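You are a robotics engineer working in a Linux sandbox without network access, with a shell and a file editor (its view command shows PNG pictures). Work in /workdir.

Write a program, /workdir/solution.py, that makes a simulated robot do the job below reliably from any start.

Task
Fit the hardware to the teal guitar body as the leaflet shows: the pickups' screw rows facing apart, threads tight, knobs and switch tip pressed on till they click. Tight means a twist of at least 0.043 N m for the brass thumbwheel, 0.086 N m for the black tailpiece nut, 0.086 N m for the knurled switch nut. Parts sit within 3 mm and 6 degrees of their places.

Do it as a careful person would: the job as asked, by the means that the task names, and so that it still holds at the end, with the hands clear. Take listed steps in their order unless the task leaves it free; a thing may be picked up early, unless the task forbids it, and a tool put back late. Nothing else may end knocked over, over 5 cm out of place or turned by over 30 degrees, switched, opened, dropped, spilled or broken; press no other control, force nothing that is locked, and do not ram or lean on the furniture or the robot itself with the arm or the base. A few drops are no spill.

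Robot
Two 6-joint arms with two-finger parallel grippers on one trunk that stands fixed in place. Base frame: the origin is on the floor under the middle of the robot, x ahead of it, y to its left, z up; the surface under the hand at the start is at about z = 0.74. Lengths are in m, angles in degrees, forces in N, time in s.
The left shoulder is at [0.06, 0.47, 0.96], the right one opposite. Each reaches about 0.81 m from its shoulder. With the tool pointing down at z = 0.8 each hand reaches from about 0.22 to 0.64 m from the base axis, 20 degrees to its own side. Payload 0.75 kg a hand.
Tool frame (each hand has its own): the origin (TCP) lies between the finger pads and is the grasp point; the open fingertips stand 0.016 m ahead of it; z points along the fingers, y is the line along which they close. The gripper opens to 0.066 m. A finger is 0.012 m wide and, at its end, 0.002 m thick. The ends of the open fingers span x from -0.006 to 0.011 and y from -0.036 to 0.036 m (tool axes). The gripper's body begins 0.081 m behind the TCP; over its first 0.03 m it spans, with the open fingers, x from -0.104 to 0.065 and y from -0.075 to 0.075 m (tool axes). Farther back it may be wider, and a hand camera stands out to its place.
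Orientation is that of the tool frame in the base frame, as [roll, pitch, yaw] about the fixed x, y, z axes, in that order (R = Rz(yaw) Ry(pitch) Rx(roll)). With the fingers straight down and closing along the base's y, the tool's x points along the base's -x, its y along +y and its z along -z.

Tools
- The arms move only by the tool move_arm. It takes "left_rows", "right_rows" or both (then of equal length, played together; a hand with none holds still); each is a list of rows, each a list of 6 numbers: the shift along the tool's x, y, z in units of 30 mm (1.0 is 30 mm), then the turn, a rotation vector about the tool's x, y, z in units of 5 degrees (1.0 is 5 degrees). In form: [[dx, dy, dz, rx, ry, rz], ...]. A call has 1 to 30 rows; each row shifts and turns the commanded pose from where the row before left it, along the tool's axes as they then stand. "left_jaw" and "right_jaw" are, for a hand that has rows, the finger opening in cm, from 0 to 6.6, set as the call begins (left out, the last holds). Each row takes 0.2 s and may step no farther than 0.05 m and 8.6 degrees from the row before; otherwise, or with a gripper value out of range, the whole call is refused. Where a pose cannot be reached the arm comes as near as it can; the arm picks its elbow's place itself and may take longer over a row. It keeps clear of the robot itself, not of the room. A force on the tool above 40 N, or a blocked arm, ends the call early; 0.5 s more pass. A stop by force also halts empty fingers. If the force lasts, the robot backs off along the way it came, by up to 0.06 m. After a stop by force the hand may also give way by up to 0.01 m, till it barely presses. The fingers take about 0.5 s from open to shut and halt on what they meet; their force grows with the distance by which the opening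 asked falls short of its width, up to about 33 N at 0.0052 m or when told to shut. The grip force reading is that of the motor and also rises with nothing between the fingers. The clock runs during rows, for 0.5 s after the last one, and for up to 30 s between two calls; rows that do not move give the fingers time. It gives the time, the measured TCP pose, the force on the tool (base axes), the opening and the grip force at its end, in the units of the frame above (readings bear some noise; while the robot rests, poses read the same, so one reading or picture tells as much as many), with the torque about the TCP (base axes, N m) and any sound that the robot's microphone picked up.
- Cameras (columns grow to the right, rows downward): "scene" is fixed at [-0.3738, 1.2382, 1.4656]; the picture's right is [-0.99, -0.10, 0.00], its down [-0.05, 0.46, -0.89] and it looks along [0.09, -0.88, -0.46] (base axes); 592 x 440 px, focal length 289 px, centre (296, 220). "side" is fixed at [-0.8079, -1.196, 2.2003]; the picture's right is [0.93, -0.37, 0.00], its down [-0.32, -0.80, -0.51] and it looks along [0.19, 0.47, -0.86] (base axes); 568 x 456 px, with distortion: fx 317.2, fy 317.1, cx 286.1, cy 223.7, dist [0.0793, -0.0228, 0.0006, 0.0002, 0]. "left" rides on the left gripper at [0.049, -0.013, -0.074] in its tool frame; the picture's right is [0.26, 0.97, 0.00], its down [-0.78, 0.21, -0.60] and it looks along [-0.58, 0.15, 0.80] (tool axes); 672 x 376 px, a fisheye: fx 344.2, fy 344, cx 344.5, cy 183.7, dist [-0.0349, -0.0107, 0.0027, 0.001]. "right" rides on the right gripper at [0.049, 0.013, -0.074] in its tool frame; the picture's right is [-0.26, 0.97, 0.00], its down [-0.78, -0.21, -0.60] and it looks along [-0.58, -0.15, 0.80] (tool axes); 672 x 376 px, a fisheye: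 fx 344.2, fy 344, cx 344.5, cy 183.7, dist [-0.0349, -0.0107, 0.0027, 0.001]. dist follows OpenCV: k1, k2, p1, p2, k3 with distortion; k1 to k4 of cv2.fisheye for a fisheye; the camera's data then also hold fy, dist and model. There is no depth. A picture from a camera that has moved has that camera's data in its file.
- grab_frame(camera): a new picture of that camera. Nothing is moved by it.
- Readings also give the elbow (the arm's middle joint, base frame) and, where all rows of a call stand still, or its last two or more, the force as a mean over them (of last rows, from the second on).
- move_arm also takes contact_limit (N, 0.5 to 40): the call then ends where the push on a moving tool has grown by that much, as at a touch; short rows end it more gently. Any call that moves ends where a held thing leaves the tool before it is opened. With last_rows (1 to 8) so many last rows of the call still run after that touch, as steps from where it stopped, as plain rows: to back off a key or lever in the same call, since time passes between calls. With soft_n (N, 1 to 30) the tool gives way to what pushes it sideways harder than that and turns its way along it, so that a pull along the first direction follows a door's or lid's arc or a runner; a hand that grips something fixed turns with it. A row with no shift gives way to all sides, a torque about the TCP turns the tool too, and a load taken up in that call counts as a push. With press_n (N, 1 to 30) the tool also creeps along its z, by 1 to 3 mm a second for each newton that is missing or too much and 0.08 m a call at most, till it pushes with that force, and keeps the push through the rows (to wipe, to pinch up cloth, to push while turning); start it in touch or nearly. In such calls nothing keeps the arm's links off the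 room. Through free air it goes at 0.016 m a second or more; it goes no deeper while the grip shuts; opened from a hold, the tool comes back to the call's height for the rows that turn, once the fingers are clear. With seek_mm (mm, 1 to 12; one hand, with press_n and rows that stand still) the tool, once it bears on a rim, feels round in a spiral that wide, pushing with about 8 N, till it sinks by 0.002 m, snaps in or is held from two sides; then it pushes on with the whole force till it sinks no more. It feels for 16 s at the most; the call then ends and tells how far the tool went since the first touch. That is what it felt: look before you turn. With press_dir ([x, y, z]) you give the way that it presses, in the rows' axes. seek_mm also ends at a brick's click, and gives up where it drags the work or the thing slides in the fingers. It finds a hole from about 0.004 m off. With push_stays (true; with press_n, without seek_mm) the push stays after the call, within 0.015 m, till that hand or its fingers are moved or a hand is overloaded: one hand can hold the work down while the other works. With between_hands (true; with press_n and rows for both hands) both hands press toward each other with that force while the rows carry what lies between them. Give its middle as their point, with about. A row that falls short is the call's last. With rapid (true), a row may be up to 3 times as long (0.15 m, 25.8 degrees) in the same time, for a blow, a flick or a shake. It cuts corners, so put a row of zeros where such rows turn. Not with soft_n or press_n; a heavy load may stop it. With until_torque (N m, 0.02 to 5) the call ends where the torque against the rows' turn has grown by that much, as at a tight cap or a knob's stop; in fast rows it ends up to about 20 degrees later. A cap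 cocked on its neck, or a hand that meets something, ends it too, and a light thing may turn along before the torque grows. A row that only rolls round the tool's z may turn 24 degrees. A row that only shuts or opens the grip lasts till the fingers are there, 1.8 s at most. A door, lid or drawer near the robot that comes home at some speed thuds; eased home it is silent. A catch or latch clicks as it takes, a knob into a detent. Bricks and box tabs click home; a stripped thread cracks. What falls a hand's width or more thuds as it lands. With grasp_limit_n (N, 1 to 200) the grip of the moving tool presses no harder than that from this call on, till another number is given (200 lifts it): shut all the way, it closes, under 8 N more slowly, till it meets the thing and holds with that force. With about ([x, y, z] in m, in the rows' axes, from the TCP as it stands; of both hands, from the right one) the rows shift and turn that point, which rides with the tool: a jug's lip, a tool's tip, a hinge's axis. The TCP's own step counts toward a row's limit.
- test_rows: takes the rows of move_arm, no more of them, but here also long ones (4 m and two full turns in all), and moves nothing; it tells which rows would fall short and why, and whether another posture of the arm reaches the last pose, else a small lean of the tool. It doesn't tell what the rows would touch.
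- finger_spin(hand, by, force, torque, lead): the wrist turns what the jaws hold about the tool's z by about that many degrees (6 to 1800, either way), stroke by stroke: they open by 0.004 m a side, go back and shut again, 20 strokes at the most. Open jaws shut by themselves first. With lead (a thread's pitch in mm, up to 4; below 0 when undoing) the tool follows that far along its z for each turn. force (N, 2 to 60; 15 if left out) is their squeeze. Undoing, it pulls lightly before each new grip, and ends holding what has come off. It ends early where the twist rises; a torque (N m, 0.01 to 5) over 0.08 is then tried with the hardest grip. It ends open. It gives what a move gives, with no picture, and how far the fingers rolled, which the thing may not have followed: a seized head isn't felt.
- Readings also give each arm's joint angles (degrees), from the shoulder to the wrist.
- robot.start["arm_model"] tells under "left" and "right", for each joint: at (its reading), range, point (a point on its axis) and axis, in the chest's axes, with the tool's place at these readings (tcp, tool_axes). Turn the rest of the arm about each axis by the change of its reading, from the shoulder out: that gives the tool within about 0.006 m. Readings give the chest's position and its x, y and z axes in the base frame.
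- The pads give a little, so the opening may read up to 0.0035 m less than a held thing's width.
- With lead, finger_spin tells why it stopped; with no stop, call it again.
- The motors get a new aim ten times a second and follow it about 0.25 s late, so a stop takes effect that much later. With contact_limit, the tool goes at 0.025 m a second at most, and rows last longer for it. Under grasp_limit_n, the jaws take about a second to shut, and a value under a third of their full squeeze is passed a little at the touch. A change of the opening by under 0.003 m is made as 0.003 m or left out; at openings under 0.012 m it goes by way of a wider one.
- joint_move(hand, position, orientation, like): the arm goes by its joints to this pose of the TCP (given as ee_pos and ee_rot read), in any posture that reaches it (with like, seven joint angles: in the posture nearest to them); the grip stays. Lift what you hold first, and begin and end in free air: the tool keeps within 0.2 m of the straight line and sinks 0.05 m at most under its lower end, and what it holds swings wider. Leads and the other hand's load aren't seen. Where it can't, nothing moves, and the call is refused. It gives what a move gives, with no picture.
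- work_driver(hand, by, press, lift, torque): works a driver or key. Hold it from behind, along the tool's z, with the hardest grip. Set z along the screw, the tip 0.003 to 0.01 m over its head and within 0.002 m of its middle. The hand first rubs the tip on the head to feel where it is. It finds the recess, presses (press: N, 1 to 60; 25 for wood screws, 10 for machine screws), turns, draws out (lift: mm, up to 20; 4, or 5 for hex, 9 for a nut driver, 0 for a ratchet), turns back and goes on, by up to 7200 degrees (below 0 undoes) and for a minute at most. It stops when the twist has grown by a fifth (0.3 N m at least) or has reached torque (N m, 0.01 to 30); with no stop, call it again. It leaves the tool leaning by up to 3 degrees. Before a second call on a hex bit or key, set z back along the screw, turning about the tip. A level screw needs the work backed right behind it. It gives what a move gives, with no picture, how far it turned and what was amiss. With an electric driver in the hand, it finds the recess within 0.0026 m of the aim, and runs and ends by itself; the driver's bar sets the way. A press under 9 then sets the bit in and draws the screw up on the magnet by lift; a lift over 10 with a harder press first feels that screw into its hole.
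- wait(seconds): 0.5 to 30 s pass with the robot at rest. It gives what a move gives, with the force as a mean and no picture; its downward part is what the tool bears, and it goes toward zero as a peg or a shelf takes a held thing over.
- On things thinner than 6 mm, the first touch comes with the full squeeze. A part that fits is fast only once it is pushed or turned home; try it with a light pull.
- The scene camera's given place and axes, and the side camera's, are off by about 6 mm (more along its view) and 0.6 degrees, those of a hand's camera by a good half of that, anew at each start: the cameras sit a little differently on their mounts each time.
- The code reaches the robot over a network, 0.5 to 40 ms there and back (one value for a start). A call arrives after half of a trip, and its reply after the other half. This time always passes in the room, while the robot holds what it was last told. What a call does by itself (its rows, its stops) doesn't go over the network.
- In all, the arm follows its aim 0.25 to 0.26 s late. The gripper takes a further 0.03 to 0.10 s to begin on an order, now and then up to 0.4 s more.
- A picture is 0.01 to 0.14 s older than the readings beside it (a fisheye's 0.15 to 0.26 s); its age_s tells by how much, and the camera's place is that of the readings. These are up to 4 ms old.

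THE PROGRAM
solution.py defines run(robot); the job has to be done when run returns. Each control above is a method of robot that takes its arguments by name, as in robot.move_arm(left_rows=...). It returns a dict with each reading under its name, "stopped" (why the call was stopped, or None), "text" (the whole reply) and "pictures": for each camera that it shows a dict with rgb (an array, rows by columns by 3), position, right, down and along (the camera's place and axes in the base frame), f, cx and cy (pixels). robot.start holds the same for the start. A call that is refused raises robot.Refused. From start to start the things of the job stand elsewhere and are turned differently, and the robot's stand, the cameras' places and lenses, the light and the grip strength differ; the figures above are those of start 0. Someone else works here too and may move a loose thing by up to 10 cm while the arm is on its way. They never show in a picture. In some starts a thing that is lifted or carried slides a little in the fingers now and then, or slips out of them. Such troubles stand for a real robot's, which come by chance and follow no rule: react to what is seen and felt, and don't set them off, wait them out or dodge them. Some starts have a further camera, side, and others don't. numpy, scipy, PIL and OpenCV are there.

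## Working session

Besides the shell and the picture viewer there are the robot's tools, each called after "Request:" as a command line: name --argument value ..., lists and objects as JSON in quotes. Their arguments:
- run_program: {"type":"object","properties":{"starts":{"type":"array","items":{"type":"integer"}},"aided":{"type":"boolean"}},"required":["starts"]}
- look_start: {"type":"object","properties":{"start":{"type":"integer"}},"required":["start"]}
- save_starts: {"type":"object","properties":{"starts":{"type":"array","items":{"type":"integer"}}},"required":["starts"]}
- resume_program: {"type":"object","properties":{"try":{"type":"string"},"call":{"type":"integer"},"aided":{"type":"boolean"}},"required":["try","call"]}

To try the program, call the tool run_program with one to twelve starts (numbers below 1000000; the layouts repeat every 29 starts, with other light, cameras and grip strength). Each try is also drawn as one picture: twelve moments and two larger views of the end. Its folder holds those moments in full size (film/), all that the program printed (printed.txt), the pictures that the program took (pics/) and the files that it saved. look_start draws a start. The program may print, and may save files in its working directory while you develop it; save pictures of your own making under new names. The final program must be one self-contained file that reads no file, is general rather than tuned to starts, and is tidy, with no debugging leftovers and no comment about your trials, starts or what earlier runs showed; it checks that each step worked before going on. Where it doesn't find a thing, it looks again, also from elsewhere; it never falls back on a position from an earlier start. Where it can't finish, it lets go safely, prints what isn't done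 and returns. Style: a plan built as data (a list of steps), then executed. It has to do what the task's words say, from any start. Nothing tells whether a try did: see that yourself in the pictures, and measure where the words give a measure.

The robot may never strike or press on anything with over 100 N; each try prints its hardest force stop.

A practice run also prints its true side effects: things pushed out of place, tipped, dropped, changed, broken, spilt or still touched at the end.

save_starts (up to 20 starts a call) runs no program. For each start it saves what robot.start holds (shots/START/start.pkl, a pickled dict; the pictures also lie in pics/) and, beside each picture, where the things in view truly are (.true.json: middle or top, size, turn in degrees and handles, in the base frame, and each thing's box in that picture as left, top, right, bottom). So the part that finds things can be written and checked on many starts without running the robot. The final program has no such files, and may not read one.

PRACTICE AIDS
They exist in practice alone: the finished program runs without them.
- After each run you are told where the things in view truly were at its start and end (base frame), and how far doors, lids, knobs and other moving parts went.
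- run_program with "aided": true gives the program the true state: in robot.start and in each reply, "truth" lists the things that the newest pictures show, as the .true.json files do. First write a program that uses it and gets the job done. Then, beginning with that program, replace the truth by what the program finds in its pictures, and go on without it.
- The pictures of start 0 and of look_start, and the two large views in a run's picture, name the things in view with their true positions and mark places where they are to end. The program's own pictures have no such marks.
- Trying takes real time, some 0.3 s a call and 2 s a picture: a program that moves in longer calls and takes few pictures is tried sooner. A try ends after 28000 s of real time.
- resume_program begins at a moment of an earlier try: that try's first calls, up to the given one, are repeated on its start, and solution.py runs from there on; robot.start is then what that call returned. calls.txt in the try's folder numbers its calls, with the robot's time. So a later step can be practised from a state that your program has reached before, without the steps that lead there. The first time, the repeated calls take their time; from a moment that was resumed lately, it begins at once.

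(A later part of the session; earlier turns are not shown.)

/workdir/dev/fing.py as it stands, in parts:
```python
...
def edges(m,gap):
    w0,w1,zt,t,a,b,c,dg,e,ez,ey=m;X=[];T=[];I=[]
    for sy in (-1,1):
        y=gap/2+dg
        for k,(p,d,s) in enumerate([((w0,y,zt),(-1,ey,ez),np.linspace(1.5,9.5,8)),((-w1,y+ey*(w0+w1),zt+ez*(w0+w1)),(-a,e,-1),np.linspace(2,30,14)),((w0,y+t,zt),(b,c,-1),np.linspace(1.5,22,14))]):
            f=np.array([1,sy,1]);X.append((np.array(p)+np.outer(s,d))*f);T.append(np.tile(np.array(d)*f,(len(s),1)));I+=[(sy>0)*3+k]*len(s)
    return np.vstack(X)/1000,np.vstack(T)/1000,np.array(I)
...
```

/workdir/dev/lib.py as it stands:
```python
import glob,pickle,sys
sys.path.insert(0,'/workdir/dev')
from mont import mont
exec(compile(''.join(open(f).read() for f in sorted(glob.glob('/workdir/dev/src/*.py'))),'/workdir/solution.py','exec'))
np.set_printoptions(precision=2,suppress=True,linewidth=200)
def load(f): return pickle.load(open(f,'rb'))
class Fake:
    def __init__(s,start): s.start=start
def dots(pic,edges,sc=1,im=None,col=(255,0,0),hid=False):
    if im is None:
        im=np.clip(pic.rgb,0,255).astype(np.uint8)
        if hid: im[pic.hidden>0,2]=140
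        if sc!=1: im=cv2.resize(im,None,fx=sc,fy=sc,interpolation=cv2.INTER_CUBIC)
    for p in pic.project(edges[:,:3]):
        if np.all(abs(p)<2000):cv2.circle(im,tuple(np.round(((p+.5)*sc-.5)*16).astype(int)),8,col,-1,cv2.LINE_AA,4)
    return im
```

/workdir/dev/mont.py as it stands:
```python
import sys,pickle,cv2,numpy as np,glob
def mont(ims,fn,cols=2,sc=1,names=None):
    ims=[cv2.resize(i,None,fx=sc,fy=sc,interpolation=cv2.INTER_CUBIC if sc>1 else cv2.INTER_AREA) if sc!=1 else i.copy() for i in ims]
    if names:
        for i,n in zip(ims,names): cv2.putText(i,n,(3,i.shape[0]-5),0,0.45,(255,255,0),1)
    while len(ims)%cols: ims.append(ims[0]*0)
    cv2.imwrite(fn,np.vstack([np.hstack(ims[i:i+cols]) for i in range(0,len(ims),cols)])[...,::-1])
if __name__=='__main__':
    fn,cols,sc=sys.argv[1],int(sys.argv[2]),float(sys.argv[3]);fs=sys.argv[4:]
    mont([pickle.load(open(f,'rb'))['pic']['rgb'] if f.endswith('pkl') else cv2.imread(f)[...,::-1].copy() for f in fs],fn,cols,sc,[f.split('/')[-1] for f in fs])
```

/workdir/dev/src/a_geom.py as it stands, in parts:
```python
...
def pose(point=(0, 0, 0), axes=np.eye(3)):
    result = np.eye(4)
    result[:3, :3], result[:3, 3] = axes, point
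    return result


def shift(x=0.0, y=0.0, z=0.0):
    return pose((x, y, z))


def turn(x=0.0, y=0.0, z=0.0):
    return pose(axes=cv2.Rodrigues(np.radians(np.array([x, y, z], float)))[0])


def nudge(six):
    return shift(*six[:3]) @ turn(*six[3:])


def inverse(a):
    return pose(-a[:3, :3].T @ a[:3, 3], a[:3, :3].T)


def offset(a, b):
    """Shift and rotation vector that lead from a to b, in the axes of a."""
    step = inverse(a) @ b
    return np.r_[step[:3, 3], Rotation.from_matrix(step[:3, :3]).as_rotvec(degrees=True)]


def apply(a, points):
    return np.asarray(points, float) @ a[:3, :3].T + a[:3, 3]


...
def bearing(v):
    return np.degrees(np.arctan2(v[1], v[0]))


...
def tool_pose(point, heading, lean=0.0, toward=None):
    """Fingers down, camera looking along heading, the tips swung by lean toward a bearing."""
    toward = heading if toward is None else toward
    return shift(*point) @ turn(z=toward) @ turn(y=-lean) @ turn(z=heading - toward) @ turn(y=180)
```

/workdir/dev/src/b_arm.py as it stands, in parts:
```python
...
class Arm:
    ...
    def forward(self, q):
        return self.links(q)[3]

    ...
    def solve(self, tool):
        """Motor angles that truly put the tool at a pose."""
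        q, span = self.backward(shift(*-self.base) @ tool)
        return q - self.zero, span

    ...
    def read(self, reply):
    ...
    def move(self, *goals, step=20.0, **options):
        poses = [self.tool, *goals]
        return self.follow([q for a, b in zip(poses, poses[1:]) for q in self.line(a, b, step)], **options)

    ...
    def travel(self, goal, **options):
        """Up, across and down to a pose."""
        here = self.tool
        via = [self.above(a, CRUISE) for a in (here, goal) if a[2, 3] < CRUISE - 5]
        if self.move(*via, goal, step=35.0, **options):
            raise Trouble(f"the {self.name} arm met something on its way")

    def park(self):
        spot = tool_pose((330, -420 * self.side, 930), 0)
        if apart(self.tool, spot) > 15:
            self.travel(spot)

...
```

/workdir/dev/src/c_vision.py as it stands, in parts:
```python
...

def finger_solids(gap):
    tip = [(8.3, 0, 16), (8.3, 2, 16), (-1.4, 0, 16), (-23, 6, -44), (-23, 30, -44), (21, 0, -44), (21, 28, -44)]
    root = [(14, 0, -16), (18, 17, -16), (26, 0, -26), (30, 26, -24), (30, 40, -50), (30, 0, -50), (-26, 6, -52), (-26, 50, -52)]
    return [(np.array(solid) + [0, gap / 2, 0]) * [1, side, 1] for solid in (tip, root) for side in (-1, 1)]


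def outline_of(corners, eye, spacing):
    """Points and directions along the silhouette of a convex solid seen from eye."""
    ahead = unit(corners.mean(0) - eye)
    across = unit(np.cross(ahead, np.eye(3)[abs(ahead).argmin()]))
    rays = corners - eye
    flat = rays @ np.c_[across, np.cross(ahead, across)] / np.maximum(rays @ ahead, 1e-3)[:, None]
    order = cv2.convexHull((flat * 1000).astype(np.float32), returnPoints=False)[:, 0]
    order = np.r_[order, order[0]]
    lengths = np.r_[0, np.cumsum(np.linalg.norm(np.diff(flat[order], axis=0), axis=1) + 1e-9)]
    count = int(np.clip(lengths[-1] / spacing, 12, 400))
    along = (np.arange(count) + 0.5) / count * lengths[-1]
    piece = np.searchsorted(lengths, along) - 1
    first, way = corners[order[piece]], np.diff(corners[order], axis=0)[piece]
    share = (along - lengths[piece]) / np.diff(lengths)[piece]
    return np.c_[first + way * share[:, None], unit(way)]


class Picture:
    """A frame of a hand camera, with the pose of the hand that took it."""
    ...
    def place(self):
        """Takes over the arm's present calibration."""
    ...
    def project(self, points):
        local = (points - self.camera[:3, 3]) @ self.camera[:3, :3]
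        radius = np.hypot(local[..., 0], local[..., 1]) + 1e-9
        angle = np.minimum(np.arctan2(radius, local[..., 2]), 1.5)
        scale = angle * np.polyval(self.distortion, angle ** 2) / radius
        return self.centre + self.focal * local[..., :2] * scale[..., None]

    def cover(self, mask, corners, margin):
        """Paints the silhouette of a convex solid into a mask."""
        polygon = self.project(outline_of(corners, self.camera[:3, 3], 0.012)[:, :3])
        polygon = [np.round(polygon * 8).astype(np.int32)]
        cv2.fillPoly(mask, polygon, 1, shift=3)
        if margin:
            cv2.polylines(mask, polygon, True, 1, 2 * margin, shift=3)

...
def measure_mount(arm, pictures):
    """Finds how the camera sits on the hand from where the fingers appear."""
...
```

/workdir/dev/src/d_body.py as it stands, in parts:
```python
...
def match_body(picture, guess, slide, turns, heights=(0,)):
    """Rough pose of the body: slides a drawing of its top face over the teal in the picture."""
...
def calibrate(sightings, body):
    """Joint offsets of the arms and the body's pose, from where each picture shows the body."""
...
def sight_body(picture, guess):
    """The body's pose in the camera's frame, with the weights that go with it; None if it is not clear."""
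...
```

View /workdir/pics/a.png

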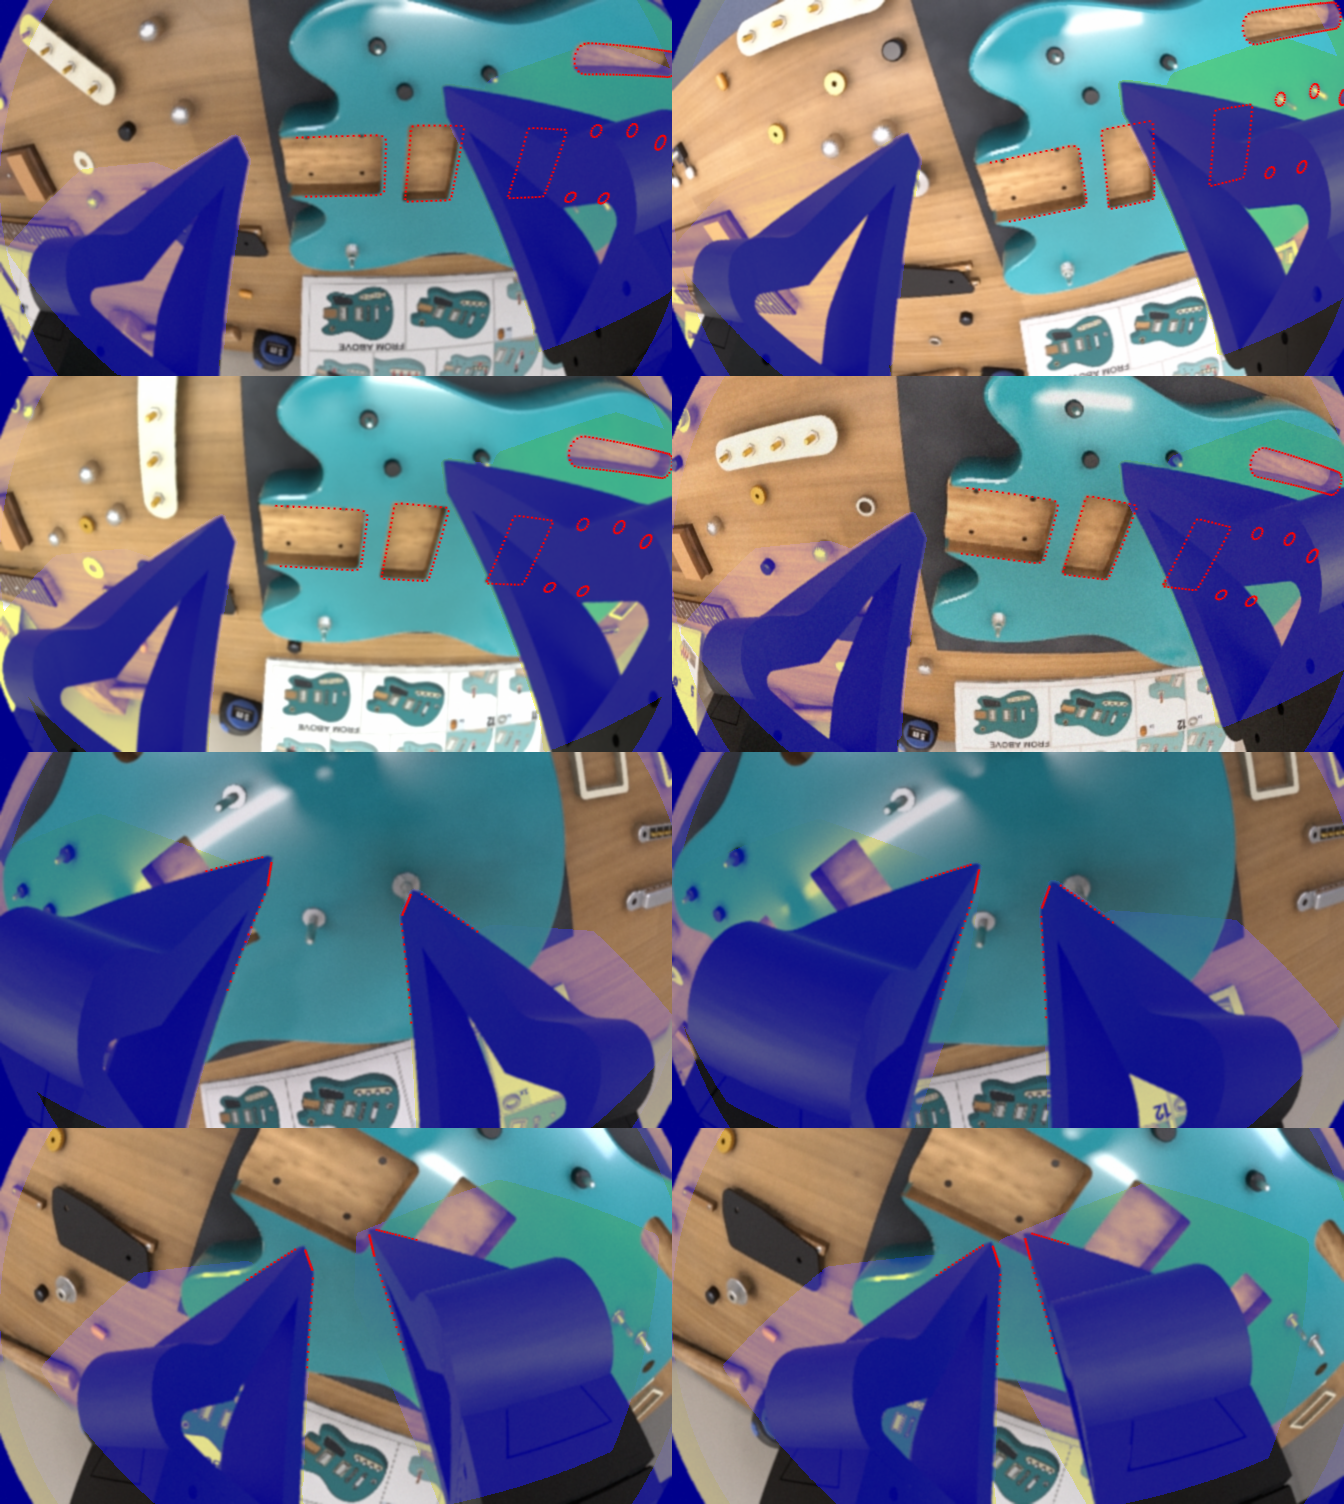

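```bash
cd /workdir; cat > dev/t2.py <<'E'
from lib import *
import lib
P=[];Ms=[]
for h in ('left','right'):
    ds=[load(f) for f in sorted(glob.glob(f'runs/008_start0/{h}*f.pkl'))];arm=Arm(Fake(ds[0]['read']),h);measure_mount(arm,[Picture(arm,ds[0]['pic'])])
    for d in [ds[i] for i in (0,2,4,5)]:
        arm.read(d['read']);p=Picture(arm,d['pic']);P.append(p)
        m=((p.rgb.max(2)<100)&(p.rgb[...,1]-p.rgb[...,0]<22)).astype(np.uint8);m=cv2.morphologyEx(m,cv2.MORPH_OPEN,np.ones((3,3)));m[:85]=0
        n,l=cv2.connectedComponents(m);m=np.isin(l,[k for k in range(1,n) if (l==k).sum()>8000]);Ms.append(m)
tip=np.array([(8.3,0,16),(8.3,2,16),(-1.4,0,16),(-23,6,-44),(-23,25,-44),(17,0,-26),(17,20,-26)],float)
root=np.array([(17,0,-24),(17,24,-22),(23,0,-34),(23,26,-32),(23,0,-60),(23,30,-60),(-26,6,-52),(-26,34,-52),(-30,10,-80),(-30,60,-80)],float)
def mask(p,v):
    m=np.zeros((376,672),np.uint8)
    for solid in (v[:7],v[7:]):
        for side in (-1,1):p.cover(m,apply(p.tool,(solid+[0,p.gap/2,0])*[1,side,1]),0)
    return m>0
rr,cc=np.indices((376,672));ok=np.hypot(cc-344,rr-184)<345;Hs=[cv2.morphologyEx(m.astype(np.uint8),cv2.MORPH_CLOSE,np.ones((3,3)))>0 for m in Ms]
def cost(v):
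    c=0
    for p,M in zip(P,Ms):m=mask(p,v);c+=8*(M&~m&ok).sum()+(m&~M&ok).sum()
    return c
v=np.vstack([tip,root]);b=cost(v);print(b)
for st in (4,2,2,1):
    for i in range(3,len(v)):
        for k in range(3):
            for sg in (1,-1):
                while True:
                    w=v.copy();w[i,k]+=sg*st
                    if w[i,1]<0:break
                    c=cost(w)
                    if c<b-20:b,v=c,w
                    else:break
    print(b)
print(v.tolist())
ims=[]
for p in P[::2]+P[3::4]:
    p.hidden=mask(p,v);ims.append(dots(p,np.zeros((0,3)),hid=True))
mont(ims,'pics/a.png',3,.6)
E
time python3 dev/t2.py
```

```text
278926
179225
154261
147899
145728
[[8.3, 0.0, 16.0], [8.3, 2.0, 16.0], [-1.4, 0.0, 16.0], [-23.0, 6.0, -47.0], [-33.0, 73.0, -46.0], [9.0, 6.0, -26.0], [17.0, 25.0, -31.0], [13.0, 6.0, -24.0], [5.0, 30.0, -22.0], [15.0, 6.0, -34.0], [27.0, 29.0, -46.0], [-7.0, 12.0, -60.0], [22.0, 26.0, -68.0], [-26.0, 6.0, -48.0], [-18.0, 34.0, -50.0], [-20.0, 10.0, -76.0], [-24.0, 50.0, -84.0]]
real	0m8.142s
user	0m8.135s
sys	0m0.192s
```

View /workdir/pics/a.png

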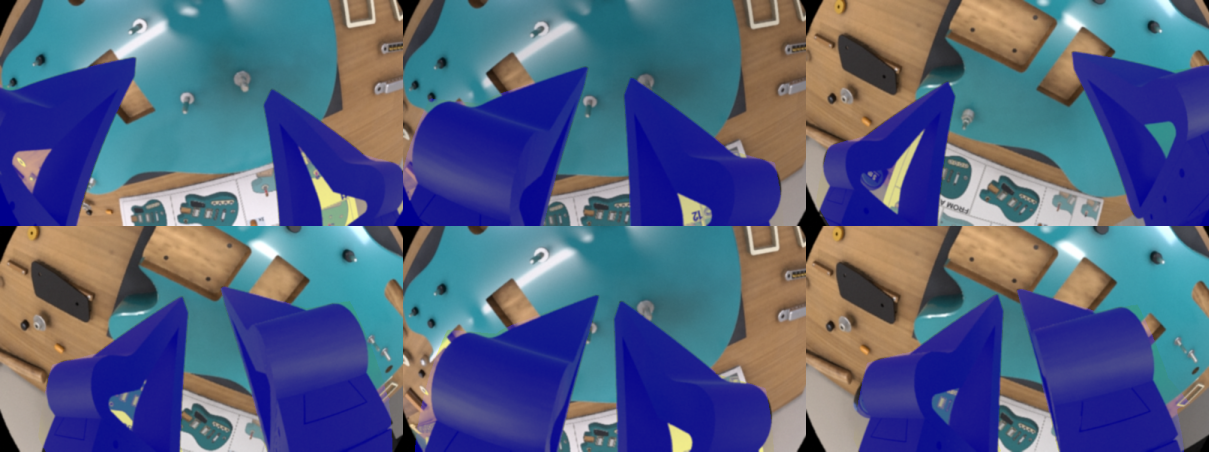

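```bash
cd /workdir; python3 - <<'E'
s=open('dev/src/c_vision.py').read()
a=s.index('def finger_solids');b=s.index('def outline_of')
s=s[:a]+'''def finger_screens(gap):
    """Convex solids that hide what the fingers hide from their camera."""
    tip = [(8.3, 0, 16), (8.3, 2, 16), (-1.4, 0, 16), (-23, 6, -47), (-33, 73, -46), (9, 6, -26), (17, 25, -31)]
    root = [(13, 6, -24), (5, 30, -22), (15, 6, -34), (27, 29, -46), (-7, 12, -60), (22, 26, -68), (-26, 6, -48),
            (-18, 34, -50), (-20, 10, -76), (-24, 50, -84)]
    return [(np.array(solid) + [0, gap / 2, 0]) * [1, side, 1] for solid in (tip, root) for side in (-1, 1)]


'''+s[b:].replace('finger_solids','finger_screens')
open('dev/src/c_vision.py','w').write(s)
E
cat > dev/hooks.py <<'E'
import pickle,time,os
np.set_printoptions(precision=1,suppress=True,linewidth=200)
TRUTH={};COUNT=[0];LOG=open('log.txt','w',buffering=1)
def log(*a): print(*a,file=LOG)
def snap(arm,tag=''):
    g=arm.robot.grab_frame(camera=arm.name);arm.read(g);p=Picture(arm,g['pictures'][arm.name]);COUNT[0]+=1
    for t in g.get('truth') or []:TRUTH[t['name'],tuple(t['centre'])]=t
    pickle.dump(dict(pic=g['pictures'][arm.name],truth=g.get('truth'),hand=arm.name,read={k:v for k,v in g.items() if k not in('pictures','truth')},zero=arm.zero,base=arm.base,mount=arm.mount,sense=arm.sense),open(f'{COUNT[0]:03d}{arm.name[0]}_{tag}.pkl','wb'))
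    return p
def within(arm,point,heading,lean=0,side=0,spare=8):
    toward=bearing(np.array(point)-arm.shoulder)
    for l in range(lean,60):
        T=tool_pose(point,toward+heading,l,toward);T=pose(point,(turn(z=toward)@turn(x=side)@turn(z=-toward)@T)[:3,:3])
        if arm.solve(T)[1]<REACH-spare:return T
    return T
def setup(robot):
    A=[Arm(robot,h) for h in ('left','right')];body=shift(450,20,TOP)@turn(z=-90);S=[]
    for a in A:a.park()
    for a in A:
        c=(-70,-35) if a.side<0 else (55,-25);o=(40,0) if a.side<0 else (-50,0);P=[]
        for i,(at,z,hd,lean,side) in enumerate([(c,140,0,0,0),(c,70,70,0,0),(c,70,-70,0,0),(c,70,140*a.side,0,0),(c,80,0,0,25),(c,80,0,0,-25),(o,70,20,25,0),((-20*-a.side*3-20,-90),70,-20*a.side,-12,0)]):
            p=apply(body,[*at,z]);p+=apply(turn(z=bearing(p-a.shoulder)+hd),[(25 if not lean else 0)+.15*z,0,0])
            T=within(a,p,hd,lean,side);a.move(T,step=35,rest=1);pic=snap(a,'cal');P.append(pic)
            if i==0:measure_mount(a,[pic]);pic.place()
            g=match_body(pic,body,150,range(-24,25,3),(-12,0,12)) if not S else match_body(pic,body,36,range(-6,7,3),(-10,0,10)) if i<3 else body
            o_=sight_body(pic,g)
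            if o_:S.append(o_);body,e=calibrate(S,body)
            log(a.name,i,o_ is not None,offset(T,a.tool),e[-1].round(2),a.reply['t'])
        a.park()
    log(body[:2,3],bearing(body[:2,0]),e,*[np.r_[a.zero,a.base] for a in A])
    pickle.dump(dict(body=body,arms={a.name:(a.zero,a.base,a.mount) for a in A}),open('cal.pkl','wb'))
    return A,body
def survey(A):
    for a in A:
        for x,y,lean in [(290,420,-15),(440,450,-12),(600,450,0),(590,300,5),(440,290,-10),(290,250,-15),(290,90,-8)]+([(560,170,10)] if a.side>0 else []):
            p=np.array([x,-a.side*y,900.]);T=within(a,p,-bearing(p-a.shoulder)*.7,lean);a.move(T,step=35,rest=1);snap(a,'sur')
        a.park()
E
cat > dev/e2.py <<'E'
def run(robot):
    A,body=setup(robot);survey(A);done=set()
    for a in A:
        for (name,c),t in sorted(TRUTH.items(),key=lambda k:k[0][1][0]):
            c=np.array(c)*1000
            if 'body' in name or 'leaflet' in name or name in done or c[1]*a.side>0 or max(t['size'])>.17 or c[0]>790:continue
            done.add(name);tag=name.split()[-2][:3]+name.split()[-1]
            for hd,lean,z,d in((60,0,50,22),(-60,0,50,22),(0,35,62,-35)):
                p=np.array([c[0],c[1],TABLE+z]);p+=apply(turn(z=bearing(p-a.shoulder)+hd),[d,0,0]);T=within(a,p,hd,lean)
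                a.travel(T,rest=1) if hd==60 else a.move(T,rest=1);snap(a,tag)
        for tag,at in ([('stud',(-108,-41)),('post',(-58,-37)),('cav',(-5,0)),('jackhole',(-168,-30))] if a.side<0 else [('switch',(150,95)),('stand',(100,-80))]):
            c=apply(body,[*at,0])
            for hd,lean,z,d in((60,0,48,22),(-60,0,48,22),(0,35,40,-20)):
                p=c+[0,0,z];p+=apply(turn(z=bearing(p-a.shoulder)+hd),[d,0,0]);T=within(a,p,hd,lean)
                a.travel(T,rest=1) if hd==60 else a.move(T,rest=1);snap(a,tag)
        a.park()
    pickle.dump(TRUTH,open('truth.pkl','wb'))
E
cat > dev/mk.sh <<'E'
#!/bin/bash
cd /workdir; cat dev/src/*.py "$@" > solution.py; python3 -c "import ast;ast.parse(open('solution.py').read())"
E
chmod +x dev/mk.sh; dev/mk.sh dev/hooks.py dev/e2.py
```

```text
(no output)
```

Request:
run_program --starts '[0]' --aided true

```text
start 0: the program crashed; ended at 8 s after 4 calls; force stops 0; side effects: none; picture: runs/009_start0/film.png
truly, at the start (base frame, m): teal guitar body middle [0.447, 0.027, 0.776], turned -90.0 degrees; covered pickup middle [0.292, 0.309, 0.752], turned 105.0 degrees; cream pickup ring middle [0.463, 0.3, 0.744], turned -97.0 degrees; covered pickup middle [0.344, 0.398, 0.752], turned 30.0 degrees; cream pickup ring middle [0.47, 0.389, 0.744], turned -80.0 degrees; six-saddle bridge middle [0.551, 0.368, 0.747], turned -11.0 degrees; chrome tailpiece middle [0.614, 0.359, 0.747], turned 169.0 degrees; cream control panel middle [0.326, -0.385, 0.756], turned 45.0 degrees; output jack middle [0.644, -0.309, 0.753], turned -110.0 degrees; round switch plate middle [0.46, -0.433, 0.741], turned -93.0 degrees; black pickguard middle [0.573, -0.277, 0.749], turned -90.0 degrees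; black tailpiece nut middle [0.424, -0.337, 0.747], turned -110.0 degrees; brass thumbwheel middle [0.509, -0.347, 0.744], turned -87.0 degrees; black tailpiece nut middle [0.687, -0.363, 0.747], turned 33.0 degrees; chrome dome knob middle [0.41, -0.264, 0.75], turned 108.0 degrees; chrome dome knob middle [0.624, -0.443, 0.75], turned -29.0 degrees
truly, at the end (base frame, m): teal guitar body middle [0.447, 0.027, 0.776], turned -90.0 degrees; covered pickup middle [0.292, 0.309, 0.752], turned 105.0 degrees; cream pickup ring middle [0.463, 0.3, 0.744], turned -97.0 degrees; covered pickup middle [0.344, 0.398, 0.752], turned 30.0 degrees; cream pickup ring middle [0.47, 0.389, 0.744], turned -80.0 degrees; six-saddle bridge middle [0.551, 0.368, 0.747], turned -11.0 degrees; chrome tailpiece middle [0.614, 0.359, 0.747], turned 169.0 degrees; cream control panel middle [0.326, -0.385, 0.756], turned 45.0 degrees; output jack middle [0.644, -0.309, 0.753], turned -110.0 degrees; round switch plate middle [0.46, -0.433, 0.741], turned -93.0 degrees; black pickguard middle [0.573, -0.277, 0.749], turned -90.0 degrees; brass thumbwheel middle [0.569, -0.448, 0.744], turned -114.0 degrees; brass thumbwheel middle [0.509, -0.347, 0.744], turned -87.0 degrees; black tailpiece nut middle [0.687, -0.363, 0.747], turned 33.0 degrees; chrome dome knob middle [0.41, -0.264, 0.75], turned 108.0 degrees; chrome dome knob middle [0.624, -0.443, 0.75], turned -29.0 degrees
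Traceback (most recent call last):
  File "solution.py", line 593, in run
    A,body=setup(robot);survey(A);done=set()
           ~~~~~^^^^^^^
  File "solution.py", line 577, in setup
    T=within(a,p,hd,lean,side);a.move(T,step=35,rest=1);pic=snap(a,'cal');P.append(pic)
                                                            ~~~~^^^^^^^^^
  File "solution.py", line 560, in snap
    g=arm.robot.grab_frame(camera=arm.name);arm.read(g);p=Picture(arm,g['pictures'][arm.name]);COUNT[0]+=1
                                            ~~~~~~~~^^^
  File "solution.py", line 150, in read
    axes = Rotation.from_euler("xyz", reply[self.name + "_ee_rot"], degrees=True).as_matrix()
                                      ~~~~~^^^^^^^^^^^^^^^^^^^^^^^
KeyError: 'left_ee_rot'
```

```bash
cd /workdir; cat > dev/t3.py <<'E'
from lib import *
for h in ('left','right'):
    O=[]
    for f in glob.glob(f'runs/00[78]_start*/{h}*.pkl'):
        d=load(f);arm=Arm(Fake(d['read']),h);p=d['pic'];R=np.array([p['right'],p['down'],p['along']]).T;u,_,v=np.linalg.svd(R)
        O.append(offset(arm.reading@arm.mount,pose(np.array(p['position'])*1000,u@v)));
    O=np.array(O);print(O.mean(0).round(3),O.std(0).round(3),abs(O-O.mean(0)).max(0));M=arm.mount@nudge(O.mean(0));np.set_printoptions(precision=4);print(M)
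E
python3 dev/t3.py
```

```text
[-0.12 -0.27  0.59  0.13 -0.05  0.14] [0.47 0.39 0.25 0.04 0.05 0.06] [0.92 1.06 0.64 0.13 0.12 0.12]
[[  0.2558  -0.7759  -0.5766  48.8369]
 [  0.9667   0.2053   0.1527 -13.081 ]
 [ -0.0001  -0.5965   0.8026 -73.3607]
 [  0.       0.       0.       1.    ]]
[-0.143  0.238  0.671  0.118  0.05  -0.117] [0.341 0.253 0.223 0.046 0.056 0.062] [0.7178 0.6488 0.5722 0.1133 0.1207 0.1142]
[[ -0.2562  -0.7757  -0.5768  48.4645]
 [  0.9666  -0.2057  -0.1528  12.7089]
 [ -0.0002  -0.5967   0.8025 -73.6044]
 [  0.       0.       0.       1.    ]]
```

```bash
cd /workdir; cat > dev/t3.py <<'E'
from lib import *
for h in ('left','right'):
  for s in ('007_start0','008_start0','007_start19','007_start26','007_start14'):
    O=[]
    for f in glob.glob(f'runs/{s}/{h}*.pkl'):
        d=load(f);arm=Arm(Fake(d['read']),h);p=d['pic'];R=np.array([p['right'],p['down'],p['along']]).T;u,_,v=np.linalg.svd(R)
        O.append(offset(arm.reading,pose(np.array(p['position'])*1000,u@v)@inverse(arm.mount)));
    O=np.array(O);print(s,O.mean(0).round(3),O.std(0).round(3),p['f'],p['cx'],p['cy'],p['dist'])
E
python3 dev/t3.py
```

```text
007_start0 [ 0.17  0.04  0.73 -0.04  0.13  0.09] [0.4  0.42 0.17 0.03 0.04 0.03] 344.2 344.5 183.7 [-0.03 -0.01  0.    0.  ]
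008_start0 [ 0.35 -0.11  0.83 -0.02  0.13  0.07] [0.06 0.18 0.06 0.02 0.03 0.03] 344.2 344.5 183.7 [-0.03 -0.01  0.    0.  ]
007_start19 [ 0.34  0.05  0.91 -0.03  0.17  0.18] [0.44 0.51 0.17 0.04 0.04 0.03] 344.2 344.5 183.7 [-0.03 -0.01  0.    0.  ]
007_start26 [-0.33 -0.46  0.68 -0.02  0.15  0.21] [0.32 0.34 0.1  0.03 0.03 0.03] 344.2 344.5 183.7 [-0.03 -0.01  0.    0.  ]
007_start14 [-0.38 -0.44  0.68  0.04  0.11  0.14] [0.37 0.31 0.2  0.04 0.06 0.04] 344.2 344.5 183.7 [-0.03 -0.01  0.    0.  ]
007_start0 [-0.4  -0.27  0.52 -0.01  0.1  -0.2 ] [0.33 0.22 0.14 0.03 0.04 0.03] 344.2 344.5 183.7 [-0.03 -0.01  0.    0.  ]
008_start0 [-0.26 -0.38  0.43 -0.01  0.1  -0.22] [0.18 0.09 0.1  0.03 0.03 0.02] 344.2 344.5 183.7 [-0.03 -0.01  0.    0.  ]
007_start19 [-0.25 -0.34  0.57 -0.03  0.12 -0.08] [0.27 0.27 0.13 0.04 0.05 0.04] 344.2 344.5 183.7 [-0.03 -0.01  0.    0.  ]
007_start26 [-0.5   0.01  0.47 -0.    0.12 -0.05] [0.21 0.24 0.22 0.03 0.03 0.03] 344.2 344.5 183.7 [-0.03 -0.01  0.    0.  ]
007_start14 [-0.52 -0.07  0.47  0.04  0.16 -0.14] [0.27 0.23 0.14 0.06 0.05 0.03] 344.2 344.5 183.7 [-0.03 -0.01  0.    0.  ]
```

```bash
cd /workdir; cat > dev/t3.py <<'E'
from lib import *
for h in ('left','right'):
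  for s in ('007_start0','007_start19','007_start26','007_start14'):
    A=[];B=[];F=[];G=[]
    for f in glob.glob(f'runs/{s}/{h}*.pkl'):
        d=load(f);arm=Arm(Fake(d['read']),h);p=d['pic'];R=np.array([p['right'],p['down'],p['along']]).T;u,_,v=np.linalg.svd(R);T=pose(np.array(p['position'])*1000,u@v)@inverse(arm.mount)
        A.append(np.c_[np.eye(3),arm.reading[:3,:3]]);B.append(T[:3,3]-arm.reading[:3,3]);K=arm.forward(np.delete(np.array(d['read'][h+'_joint angles']),2));F.append(K[:3,3]-arm.reading[:3,3]);G.append(offset(K,arm.reading)[3:])
    A=np.vstack(A);x=np.linalg.solve(A.T@A+np.eye(6)*.01,A.T@np.concatenate(B));print(s,x,(A@x-np.concatenate(B)).reshape(-1,3).std(0),'| fk-read',np.mean(F,0),np.std(F,0),np.mean(G,0))
E
python3 dev/t3.py
```

```text
007_start0 [-0.74  0.25 -0.38 -0.38  0.1   0.35] [0.13 0.15 0.17] | fk-read [-0.02  0.08  0.02] [0.22 0.26 0.33] [ 0.01 -0.05 -0.03]
007_start19 [-0.76  0.51 -0.51 -0.31 -0.06  0.43] [0.15 0.14 0.16] | fk-read [-0.2   0.05 -0.13] [0.26 0.2  0.23] [ 0.01 -0.05 -0.04]
007_start26 [-0.07 -0.58 -0.45 -0.25 -0.04  0.23] [0.13 0.19 0.1 ] | fk-read [-0.06  0.06 -0.03] [0.25 0.29 0.32] [-0.   -0.04 -0.05]
007_start14 [-0.21 -0.59 -0.49 -0.34  0.    0.19] [0.16 0.14 0.2 ] | fk-read [-0.01  0.11 -0.01] [0.19 0.26 0.32] [-0.   -0.04 -0.03]
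007_start0 [ 0.31 -0.33 -0.5  -0.33  0.01  0.02] [0.14 0.13 0.14] | fk-read [-0.05 -0.08 -0.1 ] [0.26 0.3  0.32] [ 0.01 -0.03  0.07]
007_start19 [ 0.21 -0.34 -0.07 -0.22 -0.09  0.5 ] [0.18 0.16 0.13] | fk-read [-0.06  0.02 -0.05] [0.22 0.23 0.33] [-0.01 -0.02  0.03]
007_start26 [ 0.24  0.26  0.06 -0.29 -0.05  0.48] [0.13 0.14 0.2 ] | fk-read [-0.05  0.03 -0.04] [0.34 0.29 0.38] [ 0.   -0.03  0.03]
007_start14 [ 0.36  0.08 -0.14 -0.3   0.    0.33] [0.15 0.14 0.14] | fk-read [ 0.08 -0.06 -0.13] [0.2  0.26 0.31] [ 0.   -0.04  0.04]
```

```bash
cd /workdir; sed -i "s/;arm.read(g);p=Picture/;p=Picture/; s/read={k:v for k,v in g.items()/read={k:v for k,v in arm.reply.items()/" dev/hooks.py; dev/mk.sh dev/hooks.py dev/e2.py
```

```text
(no output)
```

Request:
run_program --starts '[0]' --aided true

```text
start 0: the program ran to its end; ended at 512 s after 210 calls; force stops 0; side effects: none; picture: runs/010_start0/film.png
truly, at the start (base frame, m): teal guitar body middle [0.447, 0.027, 0.776], turned -90.0 degrees; covered pickup middle [0.292, 0.309, 0.752], turned 105.0 degrees; cream pickup ring middle [0.463, 0.3, 0.744], turned -97.0 degrees; covered pickup middle [0.344, 0.398, 0.752], turned 30.0 degrees; cream pickup ring middle [0.47, 0.389, 0.744], turned -80.0 degrees; six-saddle bridge middle [0.551, 0.368, 0.747], turned -11.0 degrees; chrome tailpiece middle [0.614, 0.359, 0.747], turned 169.0 degrees; cream control panel middle [0.326, -0.385, 0.756], turned 45.0 degrees; output jack middle [0.644, -0.309, 0.753], turned -110.0 degrees; round switch plate middle [0.46, -0.433, 0.741], turned -93.0 degrees; black pickguard middle [0.573, -0.277, 0.749], turned -90.0 degrees; black tailpiece nut middle [0.424, -0.337, 0.747], turned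 -110.0 degrees; brass thumbwheel middle [0.509, -0.347, 0.744], turned -87.0 degrees; black tailpiece nut middle [0.687, -0.363, 0.747], turned 33.0 degrees; chrome dome knob middle [0.41, -0.264, 0.75], turned 108.0 degrees; chrome dome knob middle [0.624, -0.443, 0.75], turned -29.0 degrees
truly, at the end (base frame, m): teal guitar body middle [0.447, 0.027, 0.776], turned -90.0 degrees; covered pickup middle [0.294, 0.31, 0.752], turned 105.0 degrees; cream pickup ring middle [0.463, 0.3, 0.744], turned -97.0 degrees; covered pickup middle [0.344, 0.398, 0.752], turned 30.0 degrees; cream pickup ring middle [0.47, 0.389, 0.744], turned -80.0 degrees; six-saddle bridge middle [0.551, 0.368, 0.747], turned -11.0 degrees; chrome tailpiece middle [0.614, 0.359, 0.747], turned 169.0 degrees; cream control panel middle [0.326, -0.385, 0.756], turned 45.0 degrees; output jack middle [0.644, -0.309, 0.753], turned -110.0 degrees; round switch plate middle [0.46, -0.433, 0.741], turned -93.0 degrees; black pickguard middle [0.573, -0.277, 0.749], turned -90.0 degrees; brass thumbwheel middle [0.569, -0.448, 0.744], turned -114.0 degrees; black tailpiece nut middle [0.424, -0.337, 0.747], turned -110.0 degrees; brass thumbwheel middle [0.509, -0.347, 0.744], turned -87.0 degrees; black tailpiece nut middle [0.687, -0.363, 0.747], turned 33.0 degrees; chrome dome knob middle [0.41, -0.264, 0.75], turned 108.0 degrees
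```

```bash
cd /workdir; cat runs/010_start0/log.txt; ls runs/010_start0 | grep -v -e cal -e sur | tr '\n' ' '; cat >> dev/lib.py <<'E'
def getpic(f,cal=None):
    d=load(f);arm=Arm(Fake(d['read']),d['hand'])
    arm.zero,arm.base,arm.mount=cal['arms'][d['hand']] if cal else (d['zero'],d['base'],d['mount'])
    p=Picture(arm,d['pic']);p.d=d;p.f=f;return p
def crop(p,X,half,sc,edges=None,gamma=1):
    c=p.project(np.array(X,float));x,y=np.round(c).astype(int)-half;M=np.array([[sc,0,-x*sc+(sc-1)/2],[0,sc,-y*sc+(sc-1)/2]],float)
    im=cv2.warpAffine(((p.d['pic']['rgb']/255.)**gamma*255).astype(np.uint8),M,(int(2*half*sc),int(2*half*sc)),flags=cv2.INTER_CUBIC)
    if edges is not None:
        for q in p.project(edges[:,:3])@M[:,:2].T+M[:,2]:
            if abs(q).max()<3000:cv2.circle(im,tuple(np.round(q*16).astype(int)),10,(255,0,0),-1,cv2.LINE_AA,4)
    return im
E
cat > dev/t4.py <<'E'
from lib import *
D='runs/010_start0/';cal=load(D+'cal.pkl');TR=load(D+'truth.pkl')
def where(p,tag):
    B={'stud':(-108,-41,8),'post':(-58,-37,8),'cav':(-5,0,0),'jackhole':(-168,-30,0),'switch':(150,95,10),'stand':(100,-80,5)}
    if tag in B:return apply(cal['body'],B[tag])
    return min([np.array(c)*1000 for n,c in TR if n.split()[-2][:3]+n.split()[-1]==tag],key=lambda c:c[0])
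if __name__=='__main__':
    half,sc=int(sys.argv[1]),float(sys.argv[2]);ims=[]
    for tag in sys.argv[4:]:
        for f in sorted(glob.glob(D+f'*_{tag}.pkl')):
            p=getpic(f,cal);ims.append(crop(p,where(p,tag),half,sc))
    mont(ims,'pics/a.png',int(sys.argv[3]))
E
python3 dev/t4.py 130 1.5 3 covpickup picring sixbridge chrtailpiece
```

```text
left 0 True [-0.6 -3.9  1.6 -0.1  0.1  0.2] 0.95 7.5
left 1 True [ 2.3  6.  -0.8 -1.1  2.   0.6] 0.82 11.6
left 2 True [ 1.1  1.2  0.7 -0.1  0.1  0.3] 0.88 16.8
left 3 True [ 0.6 -0.5  0.3  0.2  0.1  0.2] 1.16 20.1
left 4 True [-0.6  0.9  0.4 -0.3  0.1 -0.5] 0.91 26.4
left 5 True [-0.   0.3 -0.4 -0.1 -0.   0.1] 1.23 29.8
left 6 True [ 0.9  0.1  1.6  0.  -0.2 -0. ] 2.43 33.4
left 7 True [-1.3  0.4 -1.   0.1 -0.3  0.1] 0.68 35.5
right 0 True [ 5.   3.1  0.9  1.2  1.  -0.8] 3.96 41.9
right 1 True [-0.7 -6.8  0.7  1.8  0.9 -0.5] 1.21 46.1
right 2 True [-0.3  1.  -0.7 -0.3  0.1 -0.2] 1.51 52.5
right 3 True [ 1.4 -0.4  0.1  0.1  0.3  0.1] 0.63 60.5
right 4 True [ 0.8  0.2 -0.5  0.   0.1 -0.1] 0.8 66.3
right 5 True [-0.   1.3 -0.2  0.1 -0.1  0. ] 2.73 69.7
right 6 True [ 1.4  0.9  0.9  0.  -0.1  0.3] 3.11 73.3
right 7 True [-0.   0.1  1.4 -0.1  0.6 -0.1] 0.85 77.3
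[447.3  31. ] -89.64305726798186 [1.5 1.4 1.1 1.8 0.6 1.4 2.5 0.7 3.2 1.4 1.9 0.7 1.2 2.6 3.2 0.8] [-1.   0.  -0.3  1.7  1.6 -1.3  0.4 -0.3 -0.6] [ 1.3  0.1 -0.2 -2.6 -0.9 -0.2 -0.4  0.3 -0.4]
032l_covpickup.pkl 033l_covpickup.pkl 034l_covpickup.pkl 035l_picring.pkl 036l_picring.pkl 037l_picring.pkl 038l_sixbridge.pkl 039l_sixbridge.pkl 040l_sixbridge.pkl 041l_chrtailpiece.pkl 042l_chrtailpiece.pkl 043l_chrtailpiece.pkl 044l_stud.pkl 045l_stud.pkl 046l_stud.pkl 047l_post.pkl 048l_post.pkl 049l_post.pkl 050l_cav.pkl 051l_cav.pkl 052l_cav.pkl 053l_jackhole.pkl 054l_jackhole.pkl 055l_jackhole.pkl 056r_swinut.pkl 057r_swinut.pkl 058r_swinut.pkl 059r_conpanel.pkl 060r_conpanel.pkl 061r_conpanel.pkl 062r_domknob.pkl 063r_domknob.pkl 064r_domknob.pkl 065r_tainut.pkl 066r_tainut.pkl 067r_tainut.pkl 068r_swiplate.pkl 069r_swiplate.pkl 070r_swiplate.pkl 071r_brathumbwheel.pkl 072r_brathumbwheel.pkl 073r_brathumbwheel.pkl 074r_blapickguard.pkl 075r_blapickguard.pkl 076r_blapickguard.pkl 077r_outjack.pkl 078r_outjack.pkl 079r_outjack.pkl 080r_switip.pkl 081r_switip.pkl 082r_switip.pkl 083r_switch.pkl 084r_switch.pkl 085r_switch.pkl 086r_stand.pkl 087r_stand.pkl 088r_stand.pkl film film.png log.txt pics printed.txt solution.py truth.pkl 
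```

View /workdir/pics/a.png

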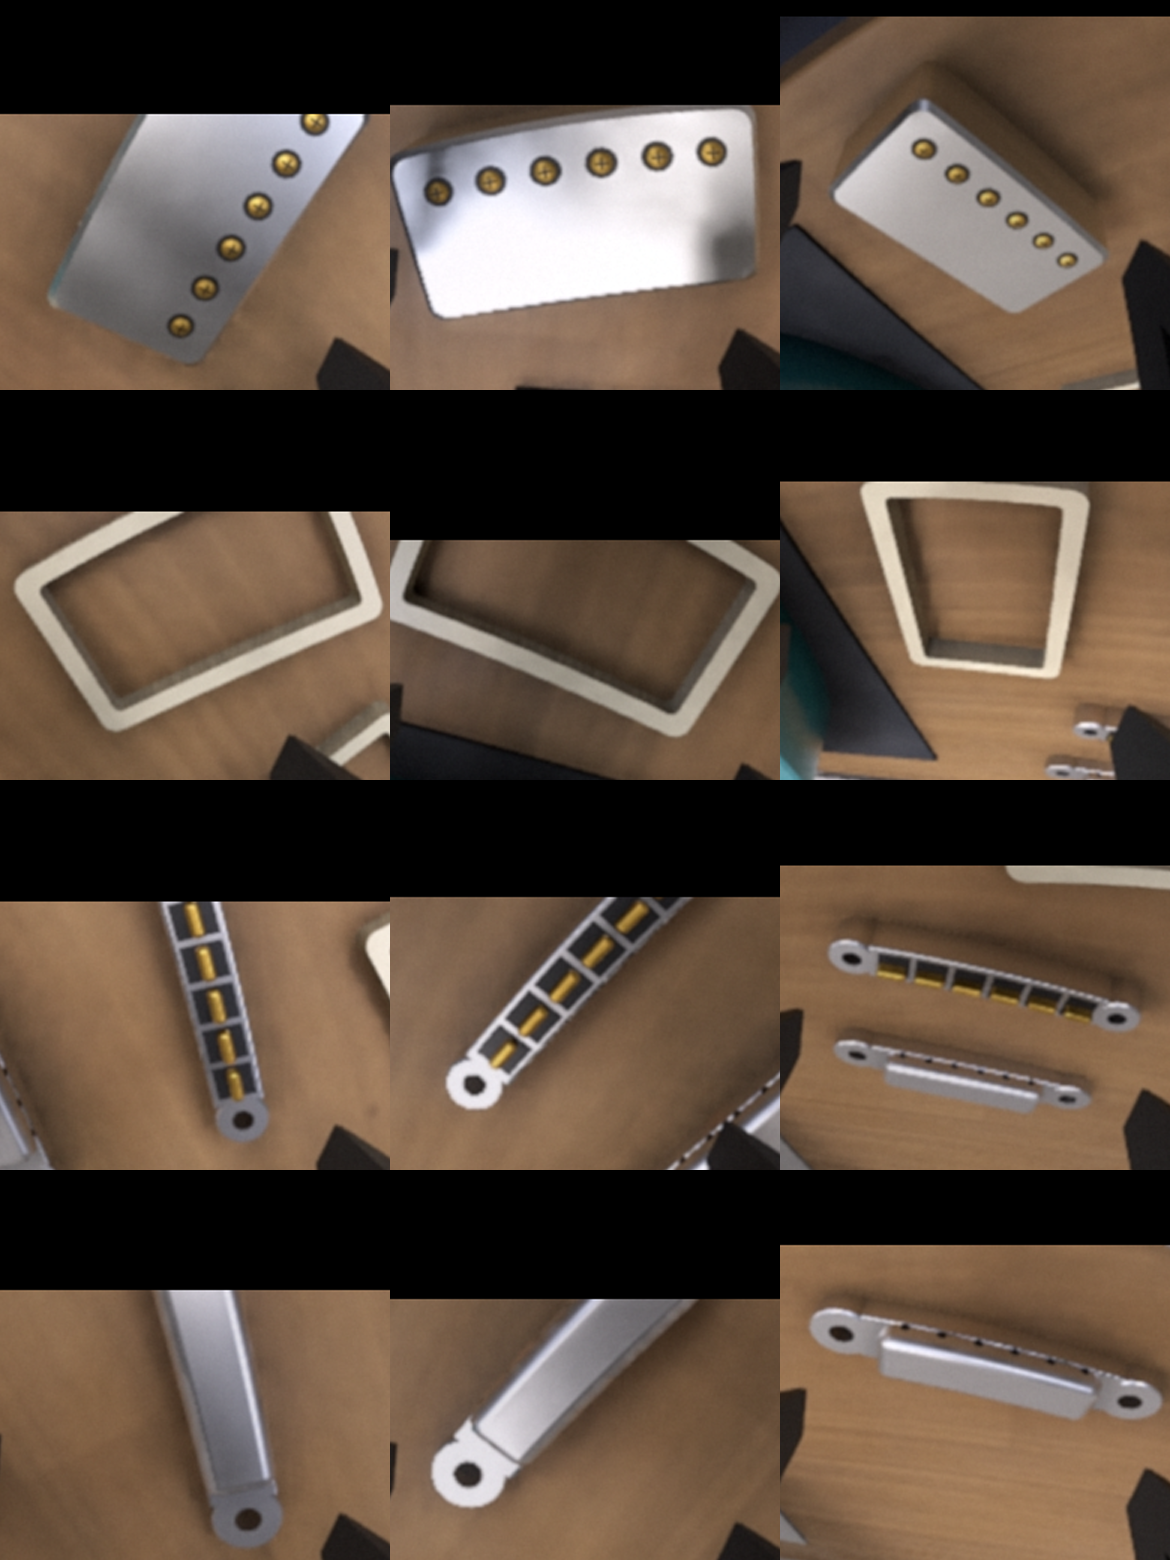

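```bash
cd /workdir; python3 dev/t4.py 50 2.5 6 swinut domknob tainut swiplate brathumbwheel outjack switip switch stud post; cp pics/a.png pics/b.png; python3 dev/t4.py 150 1.5 3 conpanel blapickguard stand
```

```text
(no output)
```

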